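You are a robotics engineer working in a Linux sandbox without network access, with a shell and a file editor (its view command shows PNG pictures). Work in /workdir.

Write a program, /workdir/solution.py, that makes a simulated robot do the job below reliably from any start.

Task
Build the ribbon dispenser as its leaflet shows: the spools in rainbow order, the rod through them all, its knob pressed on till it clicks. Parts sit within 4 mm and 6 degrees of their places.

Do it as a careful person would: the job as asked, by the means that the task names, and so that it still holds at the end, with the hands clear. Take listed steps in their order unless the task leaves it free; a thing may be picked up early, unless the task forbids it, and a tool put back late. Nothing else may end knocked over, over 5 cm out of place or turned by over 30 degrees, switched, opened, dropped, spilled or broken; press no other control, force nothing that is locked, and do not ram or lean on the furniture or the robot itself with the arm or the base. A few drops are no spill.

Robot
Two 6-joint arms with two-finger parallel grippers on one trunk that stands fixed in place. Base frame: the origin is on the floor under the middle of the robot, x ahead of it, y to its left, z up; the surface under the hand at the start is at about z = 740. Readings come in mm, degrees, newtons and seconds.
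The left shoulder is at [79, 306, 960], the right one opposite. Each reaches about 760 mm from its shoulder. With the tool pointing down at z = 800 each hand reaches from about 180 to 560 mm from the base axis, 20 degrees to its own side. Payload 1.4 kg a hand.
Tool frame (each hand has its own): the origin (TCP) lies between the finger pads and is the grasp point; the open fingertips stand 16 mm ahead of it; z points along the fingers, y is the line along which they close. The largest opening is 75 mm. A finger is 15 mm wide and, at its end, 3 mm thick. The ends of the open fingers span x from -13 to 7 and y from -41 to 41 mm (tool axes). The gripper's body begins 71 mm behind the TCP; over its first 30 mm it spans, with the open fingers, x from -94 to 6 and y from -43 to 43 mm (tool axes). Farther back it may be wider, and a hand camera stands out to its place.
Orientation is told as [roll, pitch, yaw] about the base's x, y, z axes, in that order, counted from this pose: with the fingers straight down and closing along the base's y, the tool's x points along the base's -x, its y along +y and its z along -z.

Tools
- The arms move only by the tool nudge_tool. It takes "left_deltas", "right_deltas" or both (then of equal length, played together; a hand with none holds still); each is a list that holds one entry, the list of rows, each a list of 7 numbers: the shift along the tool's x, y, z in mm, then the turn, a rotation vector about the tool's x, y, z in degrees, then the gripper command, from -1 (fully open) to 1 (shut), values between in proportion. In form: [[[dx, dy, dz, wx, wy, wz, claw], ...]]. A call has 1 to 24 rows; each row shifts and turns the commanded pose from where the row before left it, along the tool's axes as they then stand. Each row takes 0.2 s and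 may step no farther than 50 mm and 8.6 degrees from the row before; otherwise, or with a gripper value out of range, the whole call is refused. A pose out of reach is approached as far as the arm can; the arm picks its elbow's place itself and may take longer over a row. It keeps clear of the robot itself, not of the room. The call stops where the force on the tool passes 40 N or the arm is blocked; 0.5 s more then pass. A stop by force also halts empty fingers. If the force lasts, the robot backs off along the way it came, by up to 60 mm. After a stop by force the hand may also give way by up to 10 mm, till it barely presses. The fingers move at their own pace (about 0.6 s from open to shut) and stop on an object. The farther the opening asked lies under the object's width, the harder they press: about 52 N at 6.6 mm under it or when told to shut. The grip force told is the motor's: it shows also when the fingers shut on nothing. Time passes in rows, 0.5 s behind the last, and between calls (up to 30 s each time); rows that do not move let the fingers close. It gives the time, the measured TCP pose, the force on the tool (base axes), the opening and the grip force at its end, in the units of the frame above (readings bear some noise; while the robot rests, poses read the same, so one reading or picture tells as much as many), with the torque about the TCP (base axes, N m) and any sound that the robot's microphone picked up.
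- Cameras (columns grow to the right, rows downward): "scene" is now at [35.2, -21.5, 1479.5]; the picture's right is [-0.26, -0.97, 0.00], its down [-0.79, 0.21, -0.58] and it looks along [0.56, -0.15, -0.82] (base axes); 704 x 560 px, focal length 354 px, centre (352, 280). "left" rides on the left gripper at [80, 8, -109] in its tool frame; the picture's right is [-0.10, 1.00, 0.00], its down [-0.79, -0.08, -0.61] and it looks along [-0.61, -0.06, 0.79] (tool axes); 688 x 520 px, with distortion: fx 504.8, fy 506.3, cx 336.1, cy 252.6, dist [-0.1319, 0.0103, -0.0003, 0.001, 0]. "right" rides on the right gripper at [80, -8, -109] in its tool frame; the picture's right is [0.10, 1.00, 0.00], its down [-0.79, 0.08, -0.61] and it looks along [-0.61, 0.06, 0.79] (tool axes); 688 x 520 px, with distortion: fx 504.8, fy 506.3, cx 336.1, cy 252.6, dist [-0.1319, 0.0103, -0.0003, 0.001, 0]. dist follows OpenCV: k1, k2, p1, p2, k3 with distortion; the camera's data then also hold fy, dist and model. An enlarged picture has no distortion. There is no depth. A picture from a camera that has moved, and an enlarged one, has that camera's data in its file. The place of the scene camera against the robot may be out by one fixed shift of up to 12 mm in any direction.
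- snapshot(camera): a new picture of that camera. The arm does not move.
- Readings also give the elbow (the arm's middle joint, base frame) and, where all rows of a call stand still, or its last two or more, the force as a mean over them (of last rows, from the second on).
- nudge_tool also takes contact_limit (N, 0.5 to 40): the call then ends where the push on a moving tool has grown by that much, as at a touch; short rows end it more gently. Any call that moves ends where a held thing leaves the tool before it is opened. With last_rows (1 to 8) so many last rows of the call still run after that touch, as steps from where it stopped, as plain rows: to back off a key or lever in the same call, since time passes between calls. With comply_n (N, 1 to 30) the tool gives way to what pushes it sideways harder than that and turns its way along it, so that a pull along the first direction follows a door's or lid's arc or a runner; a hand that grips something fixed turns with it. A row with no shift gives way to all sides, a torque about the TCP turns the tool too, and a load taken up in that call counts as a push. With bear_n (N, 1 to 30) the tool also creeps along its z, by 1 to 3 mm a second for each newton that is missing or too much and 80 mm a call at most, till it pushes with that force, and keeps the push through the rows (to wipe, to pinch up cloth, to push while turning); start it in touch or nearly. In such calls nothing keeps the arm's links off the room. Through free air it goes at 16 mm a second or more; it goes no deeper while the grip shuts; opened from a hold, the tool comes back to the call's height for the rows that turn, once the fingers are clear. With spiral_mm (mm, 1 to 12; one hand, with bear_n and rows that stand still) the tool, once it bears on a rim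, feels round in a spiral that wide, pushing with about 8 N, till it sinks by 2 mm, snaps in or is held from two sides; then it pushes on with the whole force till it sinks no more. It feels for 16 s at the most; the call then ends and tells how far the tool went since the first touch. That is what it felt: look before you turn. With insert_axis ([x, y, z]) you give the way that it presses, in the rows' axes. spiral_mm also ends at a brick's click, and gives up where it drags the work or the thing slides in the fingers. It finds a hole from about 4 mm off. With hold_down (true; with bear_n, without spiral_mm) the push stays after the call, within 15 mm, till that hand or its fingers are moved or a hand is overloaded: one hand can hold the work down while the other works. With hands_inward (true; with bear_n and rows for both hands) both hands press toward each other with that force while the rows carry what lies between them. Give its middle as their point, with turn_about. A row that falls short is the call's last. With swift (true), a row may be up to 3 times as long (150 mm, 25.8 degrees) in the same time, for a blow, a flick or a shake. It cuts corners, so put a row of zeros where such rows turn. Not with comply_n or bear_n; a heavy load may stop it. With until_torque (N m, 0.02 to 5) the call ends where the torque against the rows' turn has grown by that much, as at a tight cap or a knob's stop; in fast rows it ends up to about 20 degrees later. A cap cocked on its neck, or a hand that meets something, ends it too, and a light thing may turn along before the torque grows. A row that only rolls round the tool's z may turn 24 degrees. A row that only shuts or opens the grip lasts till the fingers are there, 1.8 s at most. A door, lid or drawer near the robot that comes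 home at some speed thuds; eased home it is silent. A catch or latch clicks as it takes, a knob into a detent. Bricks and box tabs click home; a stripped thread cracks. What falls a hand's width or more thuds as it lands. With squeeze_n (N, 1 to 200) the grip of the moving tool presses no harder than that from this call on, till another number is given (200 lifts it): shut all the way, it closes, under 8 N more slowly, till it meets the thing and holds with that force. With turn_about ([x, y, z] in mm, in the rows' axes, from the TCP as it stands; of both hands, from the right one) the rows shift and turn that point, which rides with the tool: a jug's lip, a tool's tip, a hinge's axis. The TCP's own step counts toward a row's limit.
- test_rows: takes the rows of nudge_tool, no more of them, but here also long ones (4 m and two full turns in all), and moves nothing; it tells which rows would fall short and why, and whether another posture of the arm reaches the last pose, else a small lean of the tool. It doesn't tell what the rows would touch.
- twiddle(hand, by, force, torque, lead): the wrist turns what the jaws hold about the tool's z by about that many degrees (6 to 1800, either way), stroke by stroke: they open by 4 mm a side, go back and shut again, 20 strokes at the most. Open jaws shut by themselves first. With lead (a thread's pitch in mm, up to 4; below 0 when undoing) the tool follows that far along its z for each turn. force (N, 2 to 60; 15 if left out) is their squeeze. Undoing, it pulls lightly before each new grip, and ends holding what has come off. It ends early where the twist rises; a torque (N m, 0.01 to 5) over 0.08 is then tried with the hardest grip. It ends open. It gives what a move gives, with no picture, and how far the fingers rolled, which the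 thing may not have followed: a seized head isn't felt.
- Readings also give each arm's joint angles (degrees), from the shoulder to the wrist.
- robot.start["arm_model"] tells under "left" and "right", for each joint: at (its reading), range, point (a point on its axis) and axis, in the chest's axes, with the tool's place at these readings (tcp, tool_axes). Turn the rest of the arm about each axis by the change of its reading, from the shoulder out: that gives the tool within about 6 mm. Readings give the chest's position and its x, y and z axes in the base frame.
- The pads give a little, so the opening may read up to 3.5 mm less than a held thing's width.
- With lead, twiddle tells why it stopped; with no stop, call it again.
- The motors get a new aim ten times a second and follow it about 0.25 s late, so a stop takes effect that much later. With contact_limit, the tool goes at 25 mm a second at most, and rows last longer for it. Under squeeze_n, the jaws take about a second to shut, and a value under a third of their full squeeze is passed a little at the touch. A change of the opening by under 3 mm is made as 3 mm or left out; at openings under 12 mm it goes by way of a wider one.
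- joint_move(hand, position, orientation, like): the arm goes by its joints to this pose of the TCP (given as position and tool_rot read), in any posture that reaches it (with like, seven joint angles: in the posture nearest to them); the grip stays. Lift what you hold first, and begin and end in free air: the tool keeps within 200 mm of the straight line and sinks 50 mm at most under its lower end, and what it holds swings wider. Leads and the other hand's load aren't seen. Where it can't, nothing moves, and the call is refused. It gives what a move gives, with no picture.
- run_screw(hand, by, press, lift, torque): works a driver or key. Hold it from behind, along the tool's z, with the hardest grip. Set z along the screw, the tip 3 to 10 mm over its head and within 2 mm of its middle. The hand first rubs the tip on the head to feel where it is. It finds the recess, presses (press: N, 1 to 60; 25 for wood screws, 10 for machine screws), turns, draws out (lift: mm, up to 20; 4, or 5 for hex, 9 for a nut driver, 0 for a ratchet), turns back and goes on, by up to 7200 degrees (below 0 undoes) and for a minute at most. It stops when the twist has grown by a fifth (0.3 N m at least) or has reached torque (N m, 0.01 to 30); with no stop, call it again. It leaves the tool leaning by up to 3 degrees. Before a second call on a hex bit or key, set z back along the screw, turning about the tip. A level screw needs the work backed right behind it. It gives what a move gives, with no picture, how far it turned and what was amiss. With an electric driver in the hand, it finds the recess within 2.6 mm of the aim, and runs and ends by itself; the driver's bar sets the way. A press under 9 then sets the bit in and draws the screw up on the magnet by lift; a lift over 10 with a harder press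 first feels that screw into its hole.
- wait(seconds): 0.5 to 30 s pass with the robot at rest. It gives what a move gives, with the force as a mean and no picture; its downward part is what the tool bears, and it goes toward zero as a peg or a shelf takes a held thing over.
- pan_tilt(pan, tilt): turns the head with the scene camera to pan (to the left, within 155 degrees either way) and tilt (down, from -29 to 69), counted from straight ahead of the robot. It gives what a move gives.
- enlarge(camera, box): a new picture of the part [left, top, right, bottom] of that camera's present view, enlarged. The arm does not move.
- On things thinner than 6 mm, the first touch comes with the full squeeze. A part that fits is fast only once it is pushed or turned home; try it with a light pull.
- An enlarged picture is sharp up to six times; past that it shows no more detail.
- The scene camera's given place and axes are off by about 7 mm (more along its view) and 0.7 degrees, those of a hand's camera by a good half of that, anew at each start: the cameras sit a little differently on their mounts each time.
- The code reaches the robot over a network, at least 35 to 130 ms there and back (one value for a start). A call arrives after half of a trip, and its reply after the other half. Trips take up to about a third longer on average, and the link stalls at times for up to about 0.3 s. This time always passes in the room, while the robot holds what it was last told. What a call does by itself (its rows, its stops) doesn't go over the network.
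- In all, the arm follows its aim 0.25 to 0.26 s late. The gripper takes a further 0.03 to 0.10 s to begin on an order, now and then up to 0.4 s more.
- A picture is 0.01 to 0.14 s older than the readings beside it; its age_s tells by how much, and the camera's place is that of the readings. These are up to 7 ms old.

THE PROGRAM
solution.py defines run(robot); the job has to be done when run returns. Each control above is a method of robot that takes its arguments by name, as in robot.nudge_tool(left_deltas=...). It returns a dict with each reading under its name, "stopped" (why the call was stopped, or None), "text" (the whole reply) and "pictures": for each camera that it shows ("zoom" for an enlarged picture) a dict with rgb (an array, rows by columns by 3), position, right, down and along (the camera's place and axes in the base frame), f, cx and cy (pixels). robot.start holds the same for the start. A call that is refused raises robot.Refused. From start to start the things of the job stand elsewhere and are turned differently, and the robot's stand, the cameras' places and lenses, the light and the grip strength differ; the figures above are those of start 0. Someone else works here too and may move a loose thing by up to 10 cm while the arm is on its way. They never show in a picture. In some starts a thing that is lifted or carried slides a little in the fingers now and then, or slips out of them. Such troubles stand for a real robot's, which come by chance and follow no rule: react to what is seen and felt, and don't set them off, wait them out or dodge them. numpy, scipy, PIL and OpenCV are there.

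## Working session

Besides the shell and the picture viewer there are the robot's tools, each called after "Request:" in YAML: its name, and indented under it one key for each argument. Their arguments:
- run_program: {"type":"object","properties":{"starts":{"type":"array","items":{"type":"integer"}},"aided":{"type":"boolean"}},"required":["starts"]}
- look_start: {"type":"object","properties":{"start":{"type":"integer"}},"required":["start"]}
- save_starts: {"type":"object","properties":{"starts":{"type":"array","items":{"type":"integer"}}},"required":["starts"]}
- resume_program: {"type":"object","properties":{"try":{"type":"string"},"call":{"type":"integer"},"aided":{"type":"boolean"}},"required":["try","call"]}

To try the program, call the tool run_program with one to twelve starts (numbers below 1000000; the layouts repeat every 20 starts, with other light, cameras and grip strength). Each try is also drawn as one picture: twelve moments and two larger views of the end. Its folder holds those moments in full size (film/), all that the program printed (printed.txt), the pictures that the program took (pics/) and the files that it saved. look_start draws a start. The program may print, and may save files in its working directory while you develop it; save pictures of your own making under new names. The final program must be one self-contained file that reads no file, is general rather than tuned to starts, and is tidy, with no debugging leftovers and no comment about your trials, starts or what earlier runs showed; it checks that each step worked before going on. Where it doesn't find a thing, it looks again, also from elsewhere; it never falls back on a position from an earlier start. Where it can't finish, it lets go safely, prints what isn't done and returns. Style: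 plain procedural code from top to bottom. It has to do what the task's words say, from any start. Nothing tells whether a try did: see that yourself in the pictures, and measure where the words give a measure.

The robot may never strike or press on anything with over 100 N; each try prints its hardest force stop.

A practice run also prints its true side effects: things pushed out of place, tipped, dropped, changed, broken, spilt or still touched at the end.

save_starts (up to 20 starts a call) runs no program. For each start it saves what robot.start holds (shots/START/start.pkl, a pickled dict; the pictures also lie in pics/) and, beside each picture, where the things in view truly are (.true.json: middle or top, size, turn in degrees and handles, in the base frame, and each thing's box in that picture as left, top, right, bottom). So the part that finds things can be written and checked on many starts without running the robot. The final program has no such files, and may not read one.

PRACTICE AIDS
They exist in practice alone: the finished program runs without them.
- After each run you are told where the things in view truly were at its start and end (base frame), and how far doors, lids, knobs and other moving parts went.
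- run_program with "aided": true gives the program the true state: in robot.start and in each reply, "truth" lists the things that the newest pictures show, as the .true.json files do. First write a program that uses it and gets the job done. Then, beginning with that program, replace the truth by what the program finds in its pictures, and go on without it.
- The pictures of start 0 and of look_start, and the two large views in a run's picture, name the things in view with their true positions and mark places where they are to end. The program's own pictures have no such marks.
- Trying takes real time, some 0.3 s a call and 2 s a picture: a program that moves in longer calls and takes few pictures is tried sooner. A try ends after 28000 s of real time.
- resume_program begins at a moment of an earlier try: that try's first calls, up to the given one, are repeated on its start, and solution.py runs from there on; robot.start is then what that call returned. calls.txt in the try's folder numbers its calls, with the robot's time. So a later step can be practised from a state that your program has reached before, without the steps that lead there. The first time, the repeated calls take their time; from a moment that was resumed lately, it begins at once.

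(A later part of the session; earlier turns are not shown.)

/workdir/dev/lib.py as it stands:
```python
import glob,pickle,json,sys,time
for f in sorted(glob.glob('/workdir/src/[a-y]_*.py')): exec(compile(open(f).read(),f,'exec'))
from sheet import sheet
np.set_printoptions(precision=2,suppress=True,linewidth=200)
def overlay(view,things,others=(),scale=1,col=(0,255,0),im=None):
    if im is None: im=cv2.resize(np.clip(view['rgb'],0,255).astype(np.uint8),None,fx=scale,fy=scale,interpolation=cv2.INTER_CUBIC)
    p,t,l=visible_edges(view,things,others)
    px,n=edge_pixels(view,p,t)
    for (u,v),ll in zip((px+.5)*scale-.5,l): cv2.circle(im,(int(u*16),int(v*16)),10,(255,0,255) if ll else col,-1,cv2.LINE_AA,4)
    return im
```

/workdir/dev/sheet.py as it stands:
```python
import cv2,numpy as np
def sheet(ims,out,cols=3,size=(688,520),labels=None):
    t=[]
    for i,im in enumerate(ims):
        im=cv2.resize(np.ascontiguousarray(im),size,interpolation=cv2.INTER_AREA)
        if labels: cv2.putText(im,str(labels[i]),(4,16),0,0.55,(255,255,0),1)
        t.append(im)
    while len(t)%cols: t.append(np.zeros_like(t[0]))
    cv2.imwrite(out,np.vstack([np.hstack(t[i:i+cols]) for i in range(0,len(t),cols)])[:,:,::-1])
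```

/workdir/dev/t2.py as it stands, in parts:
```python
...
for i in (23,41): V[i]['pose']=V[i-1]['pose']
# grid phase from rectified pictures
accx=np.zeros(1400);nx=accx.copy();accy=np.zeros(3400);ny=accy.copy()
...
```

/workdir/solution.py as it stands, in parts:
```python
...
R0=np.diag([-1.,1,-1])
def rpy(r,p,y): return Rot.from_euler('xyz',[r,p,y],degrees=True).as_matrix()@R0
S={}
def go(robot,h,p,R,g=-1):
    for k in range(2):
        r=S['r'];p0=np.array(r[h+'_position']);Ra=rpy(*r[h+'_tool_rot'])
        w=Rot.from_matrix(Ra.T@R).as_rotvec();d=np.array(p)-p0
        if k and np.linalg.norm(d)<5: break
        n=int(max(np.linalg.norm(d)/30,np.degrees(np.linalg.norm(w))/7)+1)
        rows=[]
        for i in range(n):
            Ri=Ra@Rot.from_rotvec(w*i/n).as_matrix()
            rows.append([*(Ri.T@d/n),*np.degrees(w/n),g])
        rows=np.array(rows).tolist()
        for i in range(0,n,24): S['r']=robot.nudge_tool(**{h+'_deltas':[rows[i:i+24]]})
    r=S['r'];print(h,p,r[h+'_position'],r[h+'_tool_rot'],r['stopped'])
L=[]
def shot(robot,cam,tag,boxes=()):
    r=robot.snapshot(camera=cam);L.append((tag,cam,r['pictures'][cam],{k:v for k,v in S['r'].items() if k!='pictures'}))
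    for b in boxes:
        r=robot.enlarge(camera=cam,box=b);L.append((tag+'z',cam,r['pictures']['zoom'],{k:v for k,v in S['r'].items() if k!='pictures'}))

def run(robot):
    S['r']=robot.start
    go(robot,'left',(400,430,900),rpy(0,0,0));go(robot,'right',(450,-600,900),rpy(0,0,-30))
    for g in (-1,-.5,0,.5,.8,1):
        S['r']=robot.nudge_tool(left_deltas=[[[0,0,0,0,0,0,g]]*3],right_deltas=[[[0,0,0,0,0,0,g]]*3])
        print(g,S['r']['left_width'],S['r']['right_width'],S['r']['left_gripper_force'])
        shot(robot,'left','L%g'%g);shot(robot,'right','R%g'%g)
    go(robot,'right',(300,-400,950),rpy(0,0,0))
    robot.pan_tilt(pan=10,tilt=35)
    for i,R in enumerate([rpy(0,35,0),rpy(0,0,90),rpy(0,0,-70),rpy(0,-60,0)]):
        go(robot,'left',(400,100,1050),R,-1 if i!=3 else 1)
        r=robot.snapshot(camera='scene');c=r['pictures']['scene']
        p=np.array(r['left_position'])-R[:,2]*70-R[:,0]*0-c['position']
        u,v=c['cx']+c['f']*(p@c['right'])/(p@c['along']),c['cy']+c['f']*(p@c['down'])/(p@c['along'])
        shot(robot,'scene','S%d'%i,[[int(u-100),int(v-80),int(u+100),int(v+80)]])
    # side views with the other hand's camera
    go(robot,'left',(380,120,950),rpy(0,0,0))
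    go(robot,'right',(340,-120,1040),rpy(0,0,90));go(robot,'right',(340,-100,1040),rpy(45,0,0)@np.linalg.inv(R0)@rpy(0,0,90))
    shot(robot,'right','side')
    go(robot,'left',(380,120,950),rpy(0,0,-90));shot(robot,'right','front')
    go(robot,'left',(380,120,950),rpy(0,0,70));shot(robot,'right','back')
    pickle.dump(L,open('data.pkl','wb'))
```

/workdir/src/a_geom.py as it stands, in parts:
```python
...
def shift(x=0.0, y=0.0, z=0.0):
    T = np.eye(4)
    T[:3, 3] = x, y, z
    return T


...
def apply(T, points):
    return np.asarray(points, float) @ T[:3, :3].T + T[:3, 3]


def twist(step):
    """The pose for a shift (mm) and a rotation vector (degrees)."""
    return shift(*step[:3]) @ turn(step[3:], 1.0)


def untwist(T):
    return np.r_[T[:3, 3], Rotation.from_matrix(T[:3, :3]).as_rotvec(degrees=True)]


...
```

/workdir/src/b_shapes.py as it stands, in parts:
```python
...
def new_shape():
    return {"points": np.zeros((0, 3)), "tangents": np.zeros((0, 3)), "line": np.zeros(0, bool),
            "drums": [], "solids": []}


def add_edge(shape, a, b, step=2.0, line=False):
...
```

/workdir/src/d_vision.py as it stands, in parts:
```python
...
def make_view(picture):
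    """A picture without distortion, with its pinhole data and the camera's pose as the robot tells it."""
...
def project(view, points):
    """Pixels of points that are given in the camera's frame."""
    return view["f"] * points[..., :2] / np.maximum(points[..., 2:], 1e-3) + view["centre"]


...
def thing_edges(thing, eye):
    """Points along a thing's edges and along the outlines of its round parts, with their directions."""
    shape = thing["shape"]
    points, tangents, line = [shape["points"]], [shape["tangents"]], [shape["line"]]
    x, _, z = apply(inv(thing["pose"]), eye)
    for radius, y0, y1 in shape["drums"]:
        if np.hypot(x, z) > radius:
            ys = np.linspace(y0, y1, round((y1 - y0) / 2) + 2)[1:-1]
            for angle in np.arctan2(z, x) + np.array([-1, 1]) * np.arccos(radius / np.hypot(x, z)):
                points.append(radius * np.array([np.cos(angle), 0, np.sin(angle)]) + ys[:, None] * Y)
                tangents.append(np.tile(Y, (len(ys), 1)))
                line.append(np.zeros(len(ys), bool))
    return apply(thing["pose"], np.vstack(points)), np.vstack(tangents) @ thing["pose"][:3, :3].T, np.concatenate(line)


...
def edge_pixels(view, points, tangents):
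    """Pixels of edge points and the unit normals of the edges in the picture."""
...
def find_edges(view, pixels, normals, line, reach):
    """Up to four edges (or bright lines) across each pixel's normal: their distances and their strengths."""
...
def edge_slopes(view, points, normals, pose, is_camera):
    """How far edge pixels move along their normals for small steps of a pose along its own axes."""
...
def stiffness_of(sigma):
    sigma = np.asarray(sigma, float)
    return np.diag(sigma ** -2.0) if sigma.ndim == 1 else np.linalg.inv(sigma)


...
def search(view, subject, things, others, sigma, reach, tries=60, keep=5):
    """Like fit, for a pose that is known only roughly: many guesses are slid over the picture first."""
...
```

View /workdir/pics/a.png

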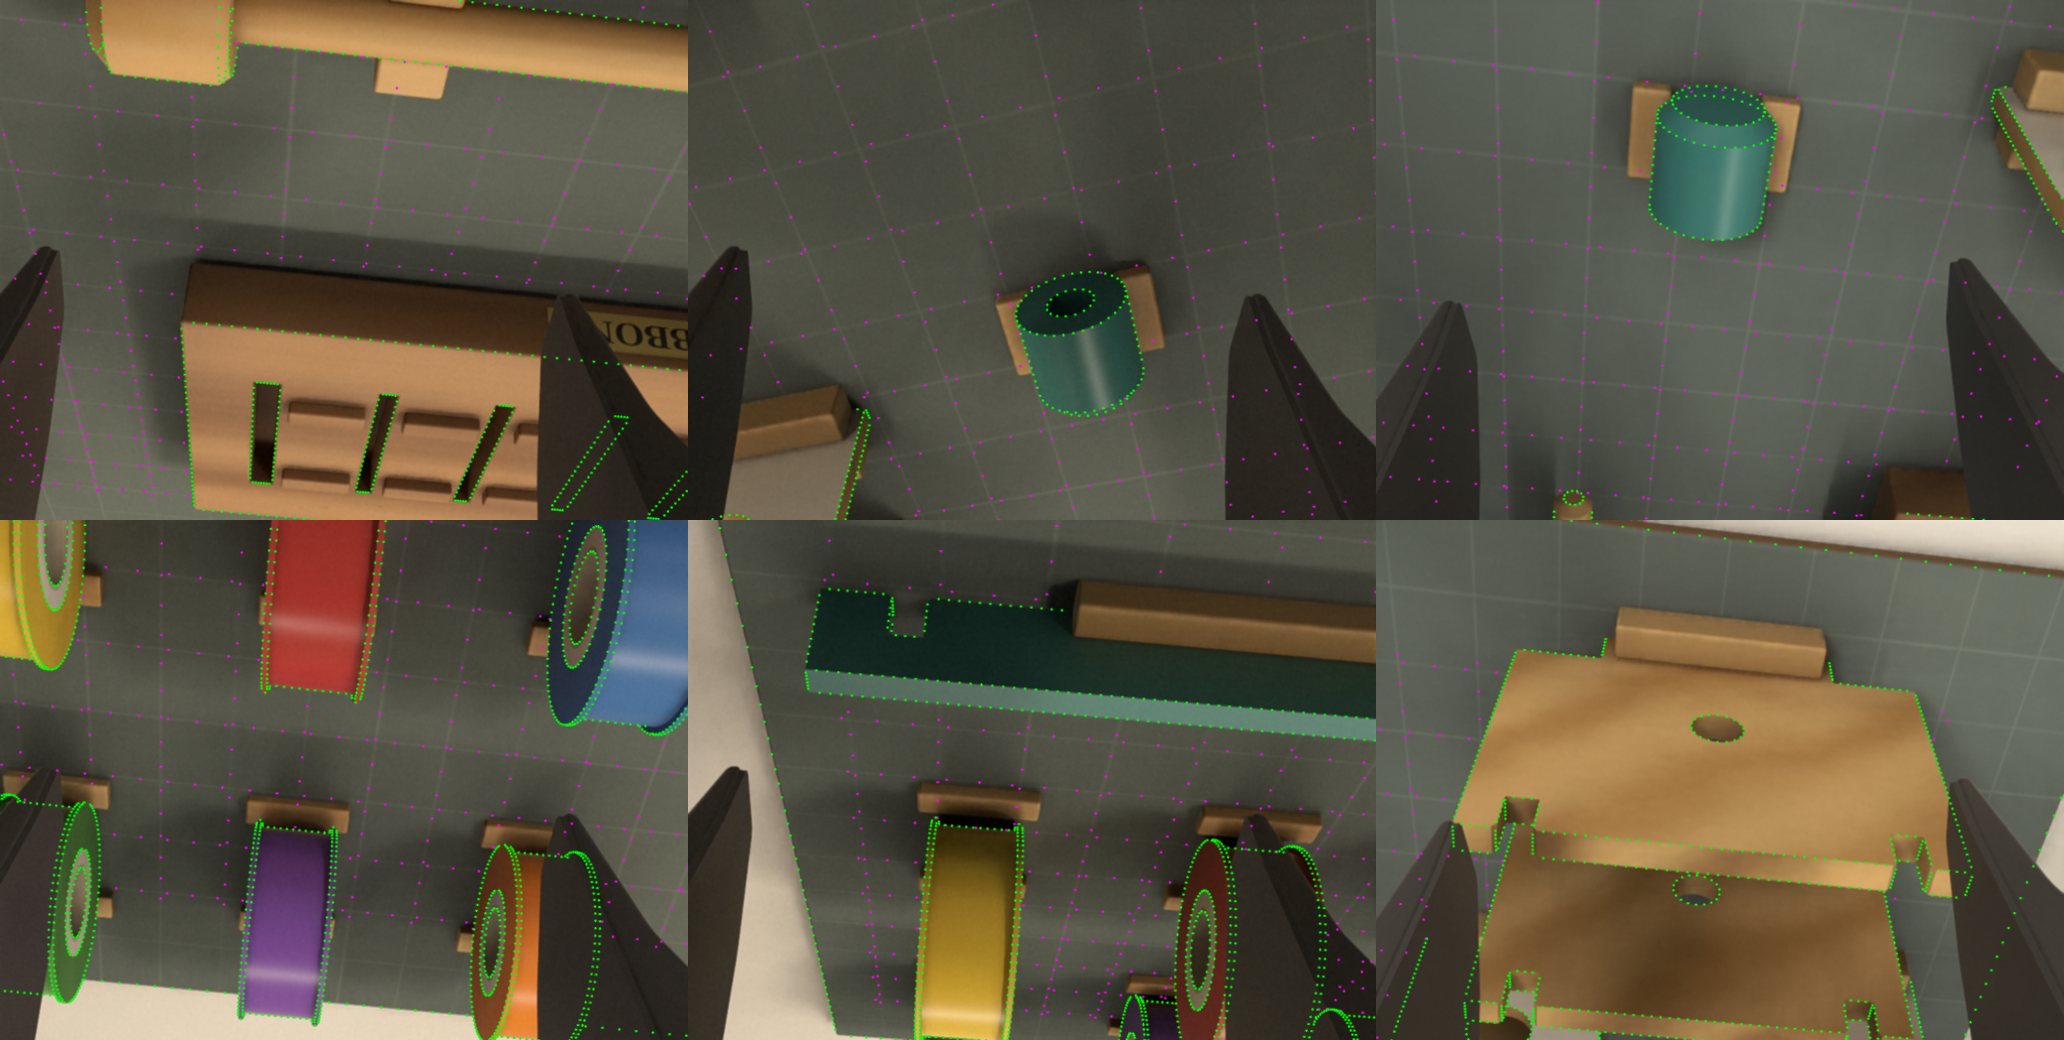

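```bash
cd /workdir; python3 - <<'EOF'
s=open('/workdir/solution.py').read()
s=s.replace("np.array(r['left_position'])-R","np.array(S['r']['left_position'])-R")
s=s.replace("[rpy(0,35,0),rpy(0,0,90),rpy(0,0,-70),rpy(0,-60,0)]","[rpy(0,0,0),rpy(0,0,60),rpy(0,0,-80),rpy(0,-60,0)]").replace("(400,100,1050),R","(350,150,960),R").replace("tilt=35","tilt=50").replace("(450,-600,900)","(350,-600,900)")
s=s.replace("go(robot,'right',(340,-120,1040),rpy(0,0,90));go(robot,'right',(340,-100,1040),rpy(45,0,0)@np.linalg.inv(R0)@rpy(0,0,90))","go(robot,'right',(360,-140,950),rpy(0,0,90));go(robot,'right',(380,-50,960),rpy(45,0,0)@np.linalg.inv(R0)@rpy(0,0,90))").replace("(380,120,950)","(380,120,920)").replace("print(h,p,r[h+'_position'],r[h+'_tool_rot'],r['stopped'])","print(h,p,r[h+'_position'],r['stopped'],r['text'][:150] if not r['text'].startswith('clock') else '')")
open('/workdir/solution.py','w').write(s)
EOF
```

```text
(no output)
```

Request:
run_program:
  starts: [4]

```text
start 4: the program ran to its end; ended at 46 s after 46 calls; force stops 0; side effects: none; picture: runs/006_start4/film.png
truly, at the start (base frame, mm): wooden end plate middle [545.0, 290.0, 788.0], turned -90.0 degrees; wooden end plate middle [545.0, 245.0, 788.0], turned -90.0 degrees; white divider middle [590.0, 190.0, 783.0], turned -90.0 degrees; white divider middle [590.0, 145.0, 783.0], turned -90.0 degrees; white divider middle [590.0, 100.0, 783.0], turned -90.0 degrees; white divider middle [495.0, 190.0, 783.0], turned -90.0 degrees; white divider middle [495.0, 145.0, 783.0], turned -90.0 degrees; red satin spool middle [490.0, -340.0, 774.0], turned 180.0 degrees; orange satin spool middle [590.0, -270.0, 774.0], turned 180.0 degrees; yellow satin spool middle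 [490.0, -410.0, 774.0], turned 180.0 degrees; green satin spool middle [590.0, -410.0, 774.0], turned 180.0 degrees; blue satin spool middle [490.0, -270.0, 774.0], turned 180.0 degrees; purple satin spool middle [590.0, -340.0, 774.0], turned 180.0 degrees; wooden spool rod middle [385.0, -79.0, 762.0], turned -16.0 degrees; teal notched rail middle [410.0, -335.0, 756.0], turned -90.0 degrees; teal notched rail middle [360.0, -335.0, 756.0], turned -90.0 degrees
truly, at the end (base frame, mm): wooden end plate middle [545.0, 290.0, 788.0], turned -90.0 degrees; wooden end plate middle [545.0, 245.0, 788.0], turned -90.0 degrees; white divider middle [590.0, 190.0, 783.0], turned -90.0 degrees; white divider middle [590.0, 145.0, 783.0], turned -90.0 degrees; white divider middle [590.0, 100.0, 783.0], turned -90.0 degrees; white divider middle [495.0, 190.0, 783.0], turned -90.0 degrees; white divider middle [495.0, 145.0, 783.0], turned -90.0 degrees; red satin spool middle [490.0, -340.0, 774.0], turned 180.0 degrees; orange satin spool middle [590.0, -270.0, 774.0], turned 180.0 degrees; yellow satin spool middle [490.0, -410.0, 774.0], turned 180.0 degrees; green satin spool middle [590.0, -410.0, 774.0], turned 180.0 degrees; blue satin spool middle [490.0, -270.0, 774.0], turned 180.0 degrees; purple satin spool middle [590.0, -340.0, 774.0], turned 180.0 degrees; wooden spool rod middle [385.0, -79.0, 762.0], turned -16.0 degrees; teal notched rail middle [410.0, -335.0, 756.0], turned -90.0 degrees; teal notched rail middle [360.0, -335.0, 756.0], turned -90.0 degrees
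left (400, 430, 900) [397.3, 430.9, 900.2] None 
right (350, -600, 900) [352.0, -599.5, 901.3] None 
-1 75.0 75.0 0.0
-0.5 55.9 55.9 0.1
0 38.0 38.0 0.2
0.5 19.1 19.1 0.1
0.8 8.1 8.1 0.1
1 0.0 0.0 44.3
right (300, -400, 950) [300.3, -401.7, 949.5] None 
left (350, 150, 960) [350.2, 149.1, 959.5] None 
left (350, 150, 960) [351.1, 149.4, 960.4] None 
left (350, 150, 960) [350.4, 151.7, 960.1] None 
left (350, 150, 960) [350.3, 149.9, 961.2] None 
left (380, 120, 920) [377.5, 121.3, 920.0] None 
right (360, -140, 950) [358.0, -139.0, 950.9] None 
right (380, -50, 960) [381.4, -50.7, 957.6] None 
left (380, 120, 920) [381.1, 119.5, 918.1] None 
left (380, 120, 920) [379.5, 119.0, 920.9] None
```

```bash
cd /workdir/dev; cp ../runs/006*/data.pkl d5.pkl; python3 -c "
import pickle;from sheet import *
L=pickle.load(open('d5.pkl','rb'))
D={l[0]:l[2] for l in L}
ks=['L0','L0.8','S2z','side','front','back']
sheet([(255*(D[k]['rgb']/255.)**.55).astype('uint8') for k in ks],f'../pics/c.png',labels=ks)
"
```

```text
(no output)
```

View /workdir/pics/c.png

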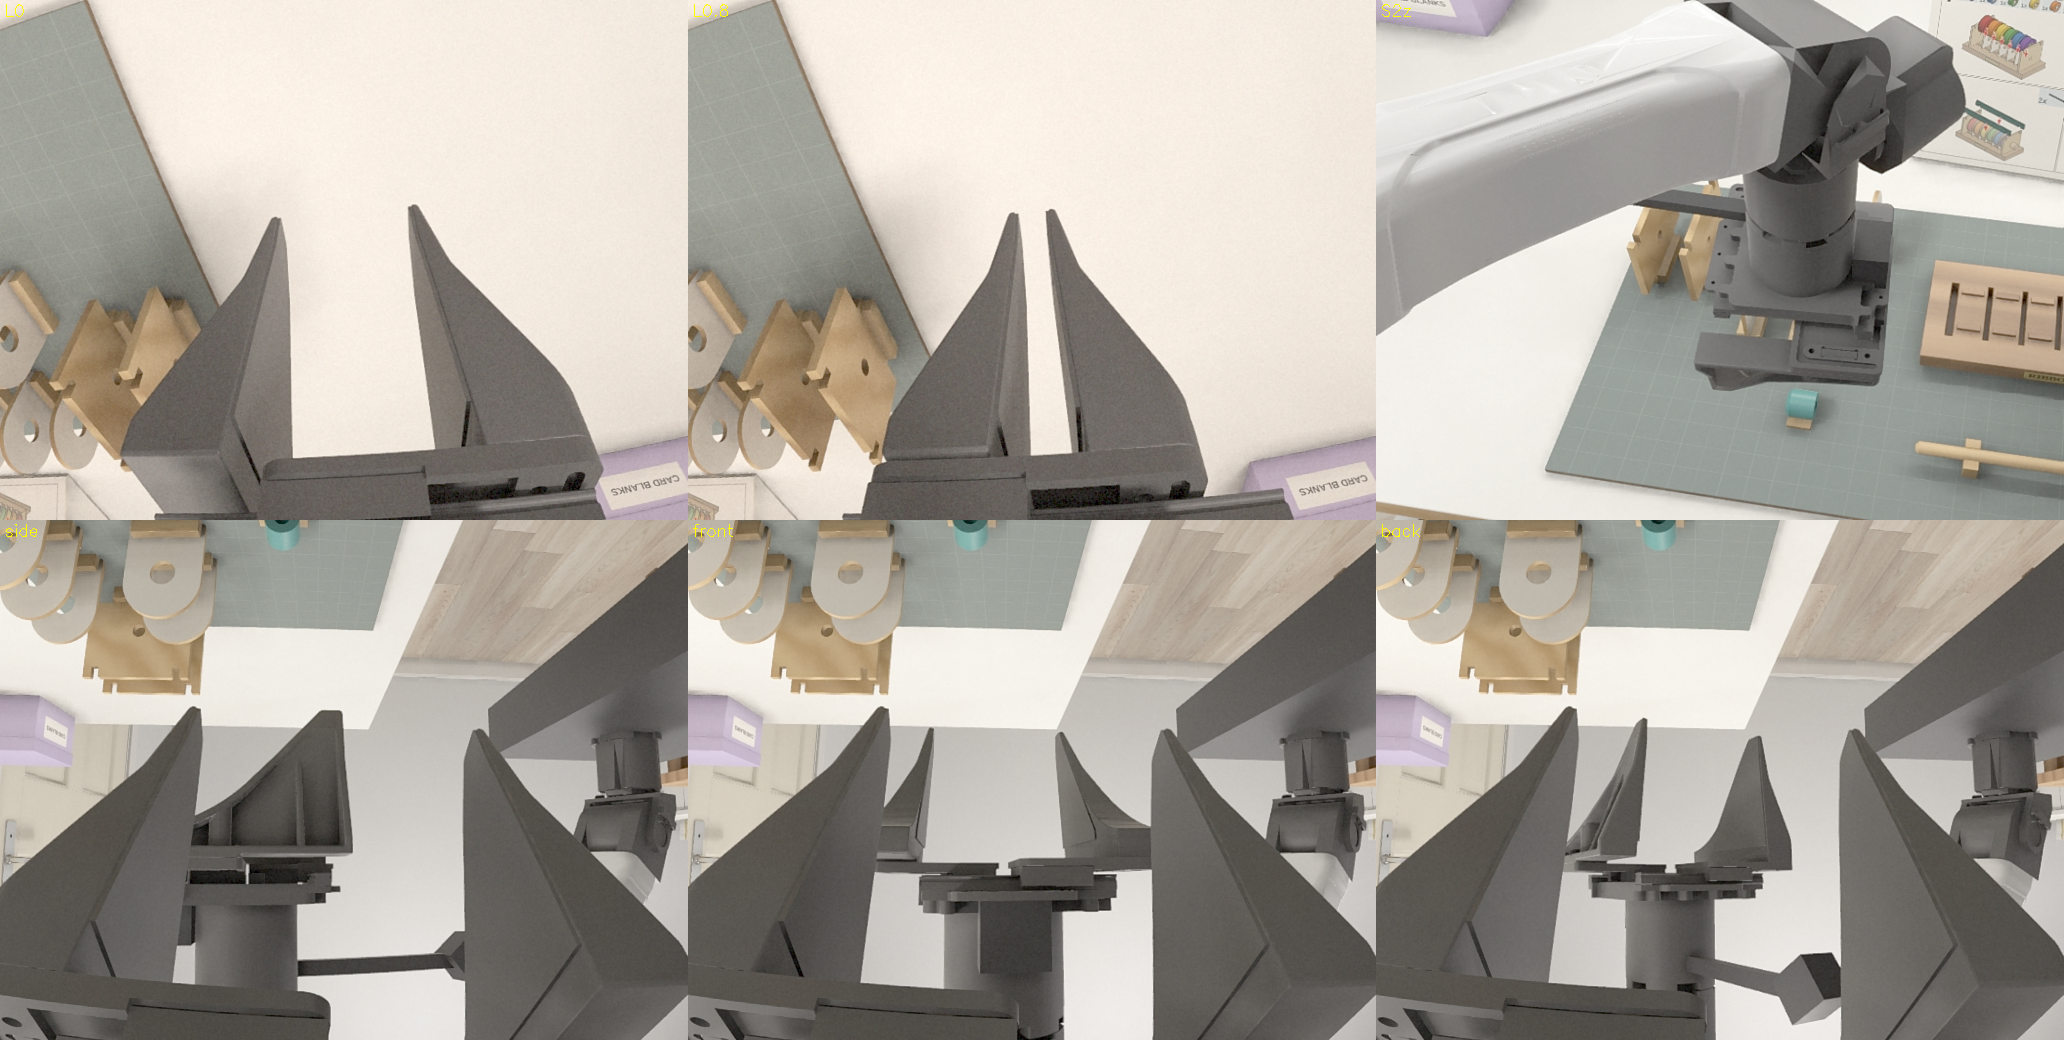

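```bash
cd /workdir/dev; cat > t4.py <<'EOF'
from lib import *
L=pickle.load(open('d5.pkl','rb'));D={l[0]:l for l in L}
def tool(r,h):
    T=shift(*r[h+'_position']);T[:3,:3]=Rotation.from_euler('xyz',r[h+'_tool_rot'],degrees=True).as_matrix();return T@DOWN
out=[]
def rect(tag,h,ax,val,a0,a1,z0,z1,k=4):
    v=make_view(D[tag][2]);T=tool(D[tag][3],h)
    a=np.arange(a0,a1,1/k);z=np.arange(z0,z1,1/k);A,Zz=np.meshgrid(a,z)
    P=np.stack([A,np.full_like(A,val),Zz] if ax==0 else [np.full_like(A,val) if np.isscalar(val) else val(Zz),A,Zz],-1)
    px=project(v,apply(inv(v['pose'])@T,P)).astype(np.float32)
    im=(255*(np.clip(cv2.remap(v['rgb'],px,None,cv2.INTER_CUBIC),0,255)/255)**.55).astype(np.uint8)
    for x in range(a0,a1,10): cv2.line(im,((x-a0)*k,0),((x-a0)*k,999),(255,0,0) if x==0 else (0,160,255),1);cv2.putText(im,str(x),((x-a0)*k,10),0,.35,(200,0,0))
    for x in range(z0,z1,10): cv2.line(im,(0,(x-z0)*k),(1999,(x-z0)*k),(255,0,0) if x==0 else (0,160,255),1);cv2.putText(im,str(x),(0,(x-z0)*k),0,.35,(200,0,0))
    return im
im=np.hstack([rect('side','left',0,-40,-100,30,-130,30),rect('front','left',1,-5,-90,90,-130,30),rect('L0.8','left',1,7,-60,60,-130,30)])
cv2.imwrite('../pics/c.png',im[:,:,::-1])
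for h,t in (('left','L0'),('right','R0')):
    v=make_view(D[t][2]);print((inv(tool(D[t][3],h))@v['told']).round(4).tolist())
EOF
python3 t4.py
```

```text
[[-0.0969, -0.7872, -0.609, 80.1208], [0.9953, -0.0766, -0.0595, 8.1], [0.0002, -0.6119, 0.7909, -108.7803], [0.0, 0.0, 0.0, 1.0]]
[[0.0981, -0.7869, -0.6092, 79.6476], [0.9952, 0.0769, 0.0609, -8.0064], [-0.001, -0.6122, 0.7907, -108.8862], [0.0, 0.0, 0.0, 1.0]]
```

View /workdir/pics/c.png

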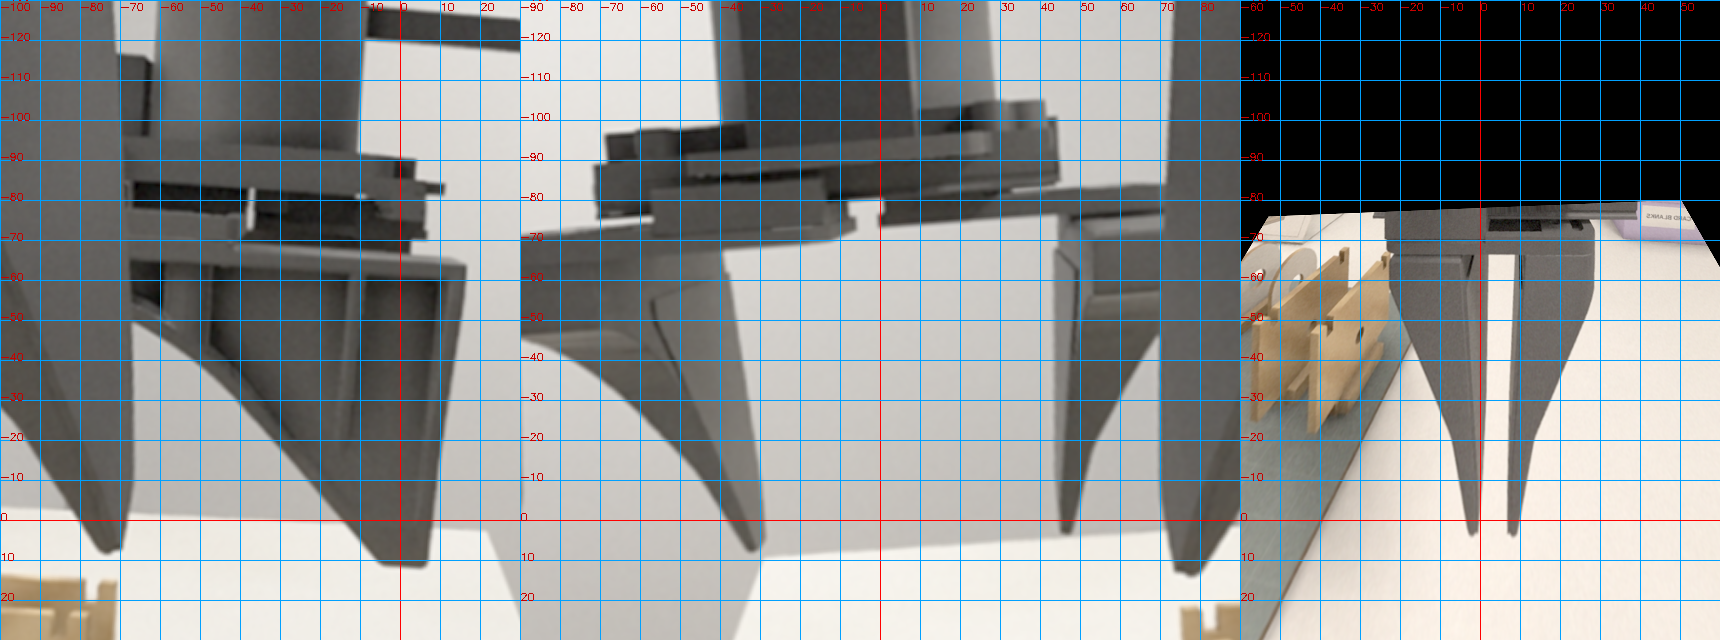

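```bash
cd /workdir/dev; cat > t5.py <<'EOF'
from lib import *
def tool(r,h):
    T=shift(*r[h+'_position']);T[:3,:3]=Rotation.from_euler('xyz',r[h+'_tool_rot'],degrees=True).as_matrix();return T@DOWN
F=dict(ax0=6,ay0=2.6,ax1=7,ay1=5.8,az1=-17,ax2=9,ay2=18,bx0=-7,by0=0,bx1=-40,by1=0,tz=8,cx0=6,cx1=9,cy=0)
def fshape(f,w):
    s=new_shape()
    for sg in (-1,1):
        P=lambda x,y,z:(x,sg*(w/2+y),z)
        A0,A1,A2=P(f['ax0'],f['ay0'],5),P(f['ax1'],f['ay1'],-14),P(f['ax2'],f['ay2'],-50)
        add_edge(s,A0,A1,1.0001);add_edge(s,P(f['ax3'],f['ay3'],-22),A2,2.0001)
        add_edge(s,P(f['bx0'],f['by0'],0),P(f['bx1'],f['by1'],-35),2.0001)
        add_edge(s,P(f['cx0'],0.7,f['tz']),P(f['cx0'],1.8,f['tz']),.3001)
    return s
F.update(ax3=7.3,ay3=7.5,bx0=-13,bx1=-42,tz=8)
groups=[]
for s in range(20):
    d=pickle.load(open(f'../shots/{s}/start.pkl','rb'))
    for h in ('left','right'):
        v=make_view(d['pictures'][h]);v['w']=d[h+'_width'];v['mount']=inv(tool(d,h))@v['told'];v['h']=h;groups.append([v])
L=pickle.load(open('d5.pkl','rb'))
for h in ('left','right'):
    g=[]
    for tag,cam,pic,r in L[:10]:
        if cam==h: v=make_view(pic);v['w']=r[h+'_width'];v['mount']=inv(tool(r,h))@v['told'];v['h']=h;g.append(v)
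    groups.append(g)
for g in groups:
    for v in g: v['pose']=v['mount'].copy()
    v=g[0];r=search(v,v,[dict(shape=fshape(F,v['w']),pose=np.eye(4))],[],[3,3,3,.3,.3,.3],40,20,3)
    for u in g: u['pose']=v['pose']
keys=[k for k in F if k not in ('az1','cx0','cx1','cy')]
S=stiffness_of([3,3,3,.3,.3,.3])*1
for reach in (20,16,12,8,6,4,4):
    rows=[]
    for g in groups:
        R=[]
        for v in g:
            s=fshape(F,v['w']);P=s['points'];px,nn=edge_pixels(v,P,s['tangents']);pl,_=find_edges(v,px,nn,s['line'],reach)
            Jg=np.zeros((len(P),len(keys)))
            for j,k in enumerate(keys):
                Q=fshape({**F,k:F[k]+1e-5},v['w'])['points']
                if len(Q)==len(P): Jg[:,j]=np.sum((project(v,apply(inv(v['pose']),Q))-px)*nn,1)/1e-5
            R.append((edge_slopes(v,P,nn,v['pose'],True),Jg,pl))
        rows.append([np.concatenate(c) for c in zip(*R)]+[untwist(inv(g[0]['mount'])@g[0]['pose'])])
    n=len(keys);dg=np.zeros(n);dc=np.zeros((len(groups),6))
    for sc in np.geomspace(reach/2,max(.8,reach/8),10):
        H=np.eye(n)*.1;b=np.zeros(n);K=[];M=[]
        for i,(Jc,Jg,pl,a) in enumerate(rows):
            gaps=pl-(Jc@dc[i]+Jg@dg)[:,None];k=np.abs(gaps).argmin(1);ii=np.arange(len(k));gap=gaps[ii,k];y=pl[ii,k]
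            w=np.exp(-.5*np.minimum(np.abs(gap)/sc,9)**2)*(np.abs(gap)<4*sc);M.append(w.mean())
            A=np.linalg.inv((Jc.T*w)@Jc+S);B=(Jc.T*w)@Jg;c=(Jc.T*w)@y-S@a
            H+=(Jg.T*w)@Jg-B.T@A@B;b+=(Jg.T*w)@y-B.T@A@c;K.append((A,B,c))
        dg=np.linalg.solve(H,b)
        for i,(A,B,c) in enumerate(K): dc[i]=A@(c-B@dg)
    for g,d in zip(groups,dc):
        p=g[0]['pose']@twist(d)
        for v in g: v['pose']=p
    for k,d in zip(keys,dg): F[k]+=d
print({k:round(float(F[k]),2) for k in keys});print(np.array(M))
E=np.array([untwist(inv(g[0]['mount'])@g[0]['pose']) for g in groups]);print(E.mean(0),E.std(0),np.abs(E).max(0));print(E[[0,1,8,9,40,41]])
pickle.dump(F,open('F.pkl','wb'))
sheet([overlay(v,[dict(shape=fshape(F,v['w']),pose=np.eye(4))],scale=2)[300:1000,300:1300] for v in (groups[0][0],groups[3][0],groups[40][3],groups[41][4])],'../pics/c.png',2,(800,560))
for h in ('left','right'): print(np.mean([untwist(g[0]['mount']) for g in groups if g[0]['h']==h],0).round(3).tolist())
EOF
python3 t5.py
```

```text
{'ax0': 6.57, 'ay0': 4.34, 'ax1': 6.65, 'ay1': 7.78, 'ax2': 6.79, 'ay2': 23.0, 'bx0': -17.99, 'by0': 0.16, 'bx1': -49.26, 'by1': 2.24, 'tz': 15.29, 'ax3': 6.82, 'ay3': 11.27}
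[0.95 0.96 0.92 0.96 0.96 0.93 0.97 0.97 0.95 0.93 0.92 0.95 0.96 0.92 0.93 0.96 0.98 0.94 0.92 0.95 0.95 0.93 0.9  0.93 0.95 0.93 0.96 0.93 0.96 0.93 0.96 0.95 0.96 0.95 0.93 0.94 0.95 0.94 0.95
 0.95 0.97 0.97]
[ 0.49  0.06  0.04 -0.    0.01  0.06] [2.09 2.6  4.98 0.19 0.18 0.25] [5.17 5.77 9.38 0.42 0.48 0.61]
[[-0.34 -1.97 -4.65 -0.14  0.1  -0.07]
 [ 3.12 -0.35 -2.44 -0.21  0.07 -0.32]
 [-2.82 -4.64 -7.06  0.04 -0.31  0.39]
 [-0.33 -1.15  6.49  0.4   0.19  0.44]
 [-2.6  -4.33 -6.79  0.11 -0.3   0.33]
 [-0.4  -1.52  6.56  0.37  0.15  0.39]]
[80.108, 7.876, -108.956, -28.45, -31.354, 91.777]
[80.17, -7.938, -108.619, -30.562, -27.704, 81.109]
```

View /workdir/pics/c.png

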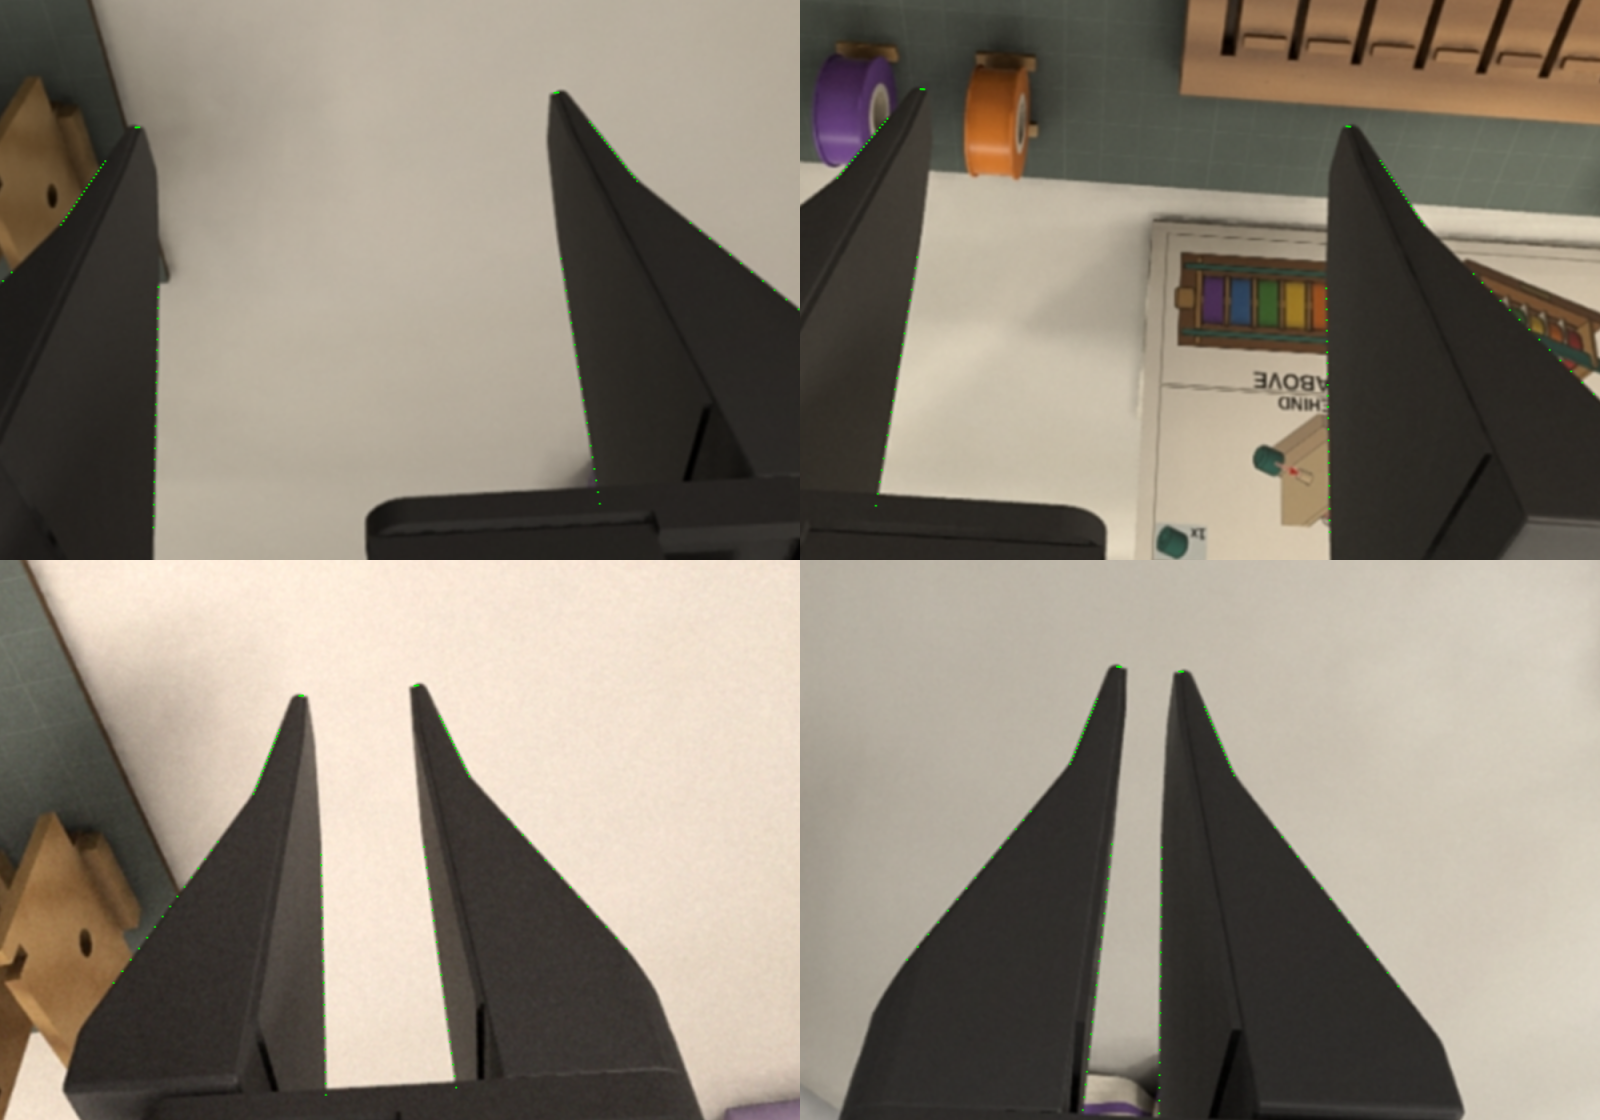

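```bash
cd /workdir
python3 - <<'EOF'
s=open('/workdir/solution.py').read()
s=s[:s.index('def run(robot)')].replace("r=S['r'];print(","r=S['r'];0 and print(")+'''
def run(robot):
    S['r']=robot.start
    rng=np.random.default_rng(1)
    shot(robot,'left','c');shot(robot,'right','c')
    for i in range(16):
        p=(rng.uniform(360,480),rng.uniform(-350,-30),rng.uniform(870,900))
        R=rpy(0,-rng.uniform(10,40),0) if i%4<2 else rpy(rng.uniform(10,40),0,0)@R0@rpy(0,0,90)
        go(robot,'right',p,R);shot(robot,'right','big')
    go(robot,'right',(490,-70,850),rpy(0,-25,0))
    for i in range(30):
        d=rng.normal(size=6)*[1,1,1,.3,.3,.3]*(1 if i%3 else 4)
        S['r']=robot.nudge_tool(right_deltas=[[[*d,-1]]]);shot(robot,'right','small');L[-1][3]['d']=d
    go(robot,'right',(400,-70,900),rpy(0,0,0));go(robot,'right',(400,-220,900),rpy(0,0,0),1);go(robot,'right',(425,-200,790),rpy(0,0,0),1)
    def st(tag,rows,pic=False,**k):
        r=S['r']=robot.nudge_tool(right_deltas=[[x+[1] for x in rows]],**k)
        print(tag,r['clock'],r['right_position'],r['right_tool_rot'],r['right_ft_force'],r.get('right_mean force'),r['stopped'],r['text'].split('clock')[0])
        if pic: shot(robot,'right',tag)
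    Zr=[0]*6
    st('limit',[[0,0,10,0,0,0]]*4,True,contact_limit=4)
    st('still',[Zr]*3)
    for i in range(4): st('down2',[[0,0,2,0,0,0],Zr,Zr],True)
    for i in range(3): st('side2',[[0,2,0,0,0,0],Zr,Zr],True)
    for i in range(4): st('up4',[[0,0,-4,0,0,0],Zr,Zr],True)
    st('bear',[Zr]*8,True,bear_n=5)
    st('still',[Zr]*3)
    st('up',[[0,0,-10,0,0,0],Zr,Zr],True)
    go(robot,'right',(400,-220,900),rpy(0,0,0));go(robot,'right',(250,-450,950),rpy(0,0,0))
    for i in range(12):
        p=(rng.uniform(400,480),rng.uniform(-30,250),rng.uniform(890,920))
        R=rpy(0,-rng.uniform(10,35),0) if i%4<2 else rpy(-rng.uniform(10,30),0,0)@R0@rpy(0,0,-90)
        go(robot,'left',p,R);shot(robot,'left','big')
    pickle.dump(L,open('data.pkl','wb'))
'''
open('/workdir/solution.py','w').write(s)
EOF
```

```text
(no output)
```

Request:
run_program:
  starts: [4]

```text
start 4: the program ran to its end; ended at 132 s after 156 calls; force stops 0; side effects: none; picture: runs/007_start4/film.png
truly, at the start (base frame, mm): wooden end plate middle [545.0, 290.0, 788.0], turned -90.0 degrees; wooden end plate middle [545.0, 245.0, 788.0], turned -90.0 degrees; white divider middle [590.0, 190.0, 783.0], turned -90.0 degrees; white divider middle [590.0, 145.0, 783.0], turned -90.0 degrees; white divider middle [590.0, 100.0, 783.0], turned -90.0 degrees; white divider middle [495.0, 190.0, 783.0], turned -90.0 degrees; white divider middle [495.0, 145.0, 783.0], turned -90.0 degrees; red satin spool middle [490.0, -340.0, 774.0], turned 180.0 degrees; orange satin spool middle [590.0, -270.0, 774.0], turned 180.0 degrees; yellow satin spool middle [490.0, -410.0, 774.0], turned 180.0 degrees; green satin spool middle [590.0, -410.0, 774.0], turned 180.0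 degrees; blue satin spool middle [490.0, -270.0, 774.0], turned 180.0 degrees; purple satin spool middle [590.0, -340.0, 774.0], turned 180.0 degrees; wooden spool rod middle [385.0, -79.0, 762.0], turned -16.0 degrees; teal notched rail middle [410.0, -335.0, 756.0], turned -90.0 degrees; teal notched rail middle [360.0, -335.0, 756.0], turned -90.0 degrees
truly, at the end (base frame, mm): wooden end plate middle [545.0, 290.0, 788.0], turned -90.0 degrees; wooden end plate middle [545.0, 245.0, 788.0], turned -90.0 degrees; white divider middle [590.0, 190.0, 783.0], turned -90.0 degrees; white divider middle [590.0, 145.0, 783.0], turned -90.0 degrees; white divider middle [590.0, 100.0, 783.0], turned -90.0 degrees; white divider middle [495.0, 190.0, 783.0], turned -90.0 degrees; white divider middle [495.0, 145.0, 783.0], turned -90.0 degrees; red satin spool middle [490.0, -340.0, 774.0], turned 180.0 degrees; orange satin spool middle [590.0, -270.0, 774.0], turned 180.0 degrees; yellow satin spool middle [490.0, -410.0, 774.0], turned 180.0 degrees; green satin spool middle [590.0, -410.0, 774.0], turned 180.0 degrees; blue satin spool middle [490.0, -270.0, 774.0], turned 180.0 degrees; purple satin spool middle [590.0, -340.0, 774.0], turned 180.0 degrees; wooden spool rod middle [385.0, -79.0, 762.0], turned -16.0 degrees; teal notched rail middle [410.0, -335.0, 756.0], turned -90.0 degrees; teal notched rail middle [360.0, -335.0, 756.0], turned -90.0 degrees
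limit 78.2 [424.7, -198.9, 762.5] [0.1, 0.1, -0.2] [-0.3, -0.8, 0.7] None stopped in row 4 (right hand): the force on the tool changed by as much as was asked; the commanded pose now lies on the row's line, as far along as the tool got 
still 79.5 [424.4, -198.6, 762.2] [0.1, 0.1, -0.1] [1.3, 0.2, 0.3] [1.19, 0.26, 0.15] None 
down2 80.7 [424.7, -198.8, 761.7] [0.2, 0.0, -0.2] [1.0, -0.3, 1.3] [0.35, 0.08, 1.05] None 
down2 81.9 [424.8, -198.8, 761.5] [0.2, 0.0, -0.2] [-0.2, -0.8, 2.0] [-0.67, -0.07, 2.25] None 
down2 83.2 [424.8, -198.9, 761.4] [0.2, 0.0, -0.2] [-1.6, -0.2, 3.2] [-2.01, -0.46, 3.1] None 
down2 84.4 [424.9, -199.1, 761.3] [0.2, 0.0, -0.2] [-1.1, -0.6, 3.4] [-0.27, -0.06, 4.09] None 
side2 85.7 [424.6, -197.9, 761.6] [0.2, 0.0, -0.1] [-1.2, -1.2, 3.3] [-1.45, -1.2, 3.99] None 
side2 86.9 [424.6, -197.7, 761.6] [0.1, 0.1, -0.1] [-2.1, -0.3, 3.3] [-2.54, -2.0, 4.13] None 
side2 88.2 [424.7, -197.4, 761.7] [-0.1, 0.3, -0.2] [-1.5, -2.7, 3.9] [-2.68, -2.04, 3.87] None 
up4 89.5 [424.7, -197.5, 761.9] [-0.1, 0.3, -0.2] [-0.7, -1.5, 1.9] [0.09, -1.3, 1.16] None 
up4 90.7 [424.5, -197.3, 761.9] [-0.1, 0.3, -0.1] [-0.3, -0.6, 0.2] [0.06, -0.78, -0.45] None 
up4 92.0 [423.7, -195.8, 762.5] [-0.2, 0.4, -0.1] [1.0, 0.2, 0.0] [1.14, 0.0, -1.81] None 
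up4 93.2 [424.2, -195.7, 766.5] [-0.1, 0.4, -0.1] [0.6, -0.1, -0.7] [-0.72, -0.44, -0.98] None 
bear 95.5 [427.2, -194.2, 761.1] [0.1, -0.4, -0.1] [0.1, -0.4, 4.4] [-0.9, -0.71, 3.9] None 
still 96.8 [427.2, -194.3, 761.2] [0.1, -0.4, -0.1] [-0.9, -0.5, 5.1] [-0.55, -0.59, 4.62] None 
up 97.9 [426.3, -194.9, 761.9] [0.0, -0.2, -0.1] [0.9, 0.3, 0.6] [1.56, 0.44, -0.56] None
```

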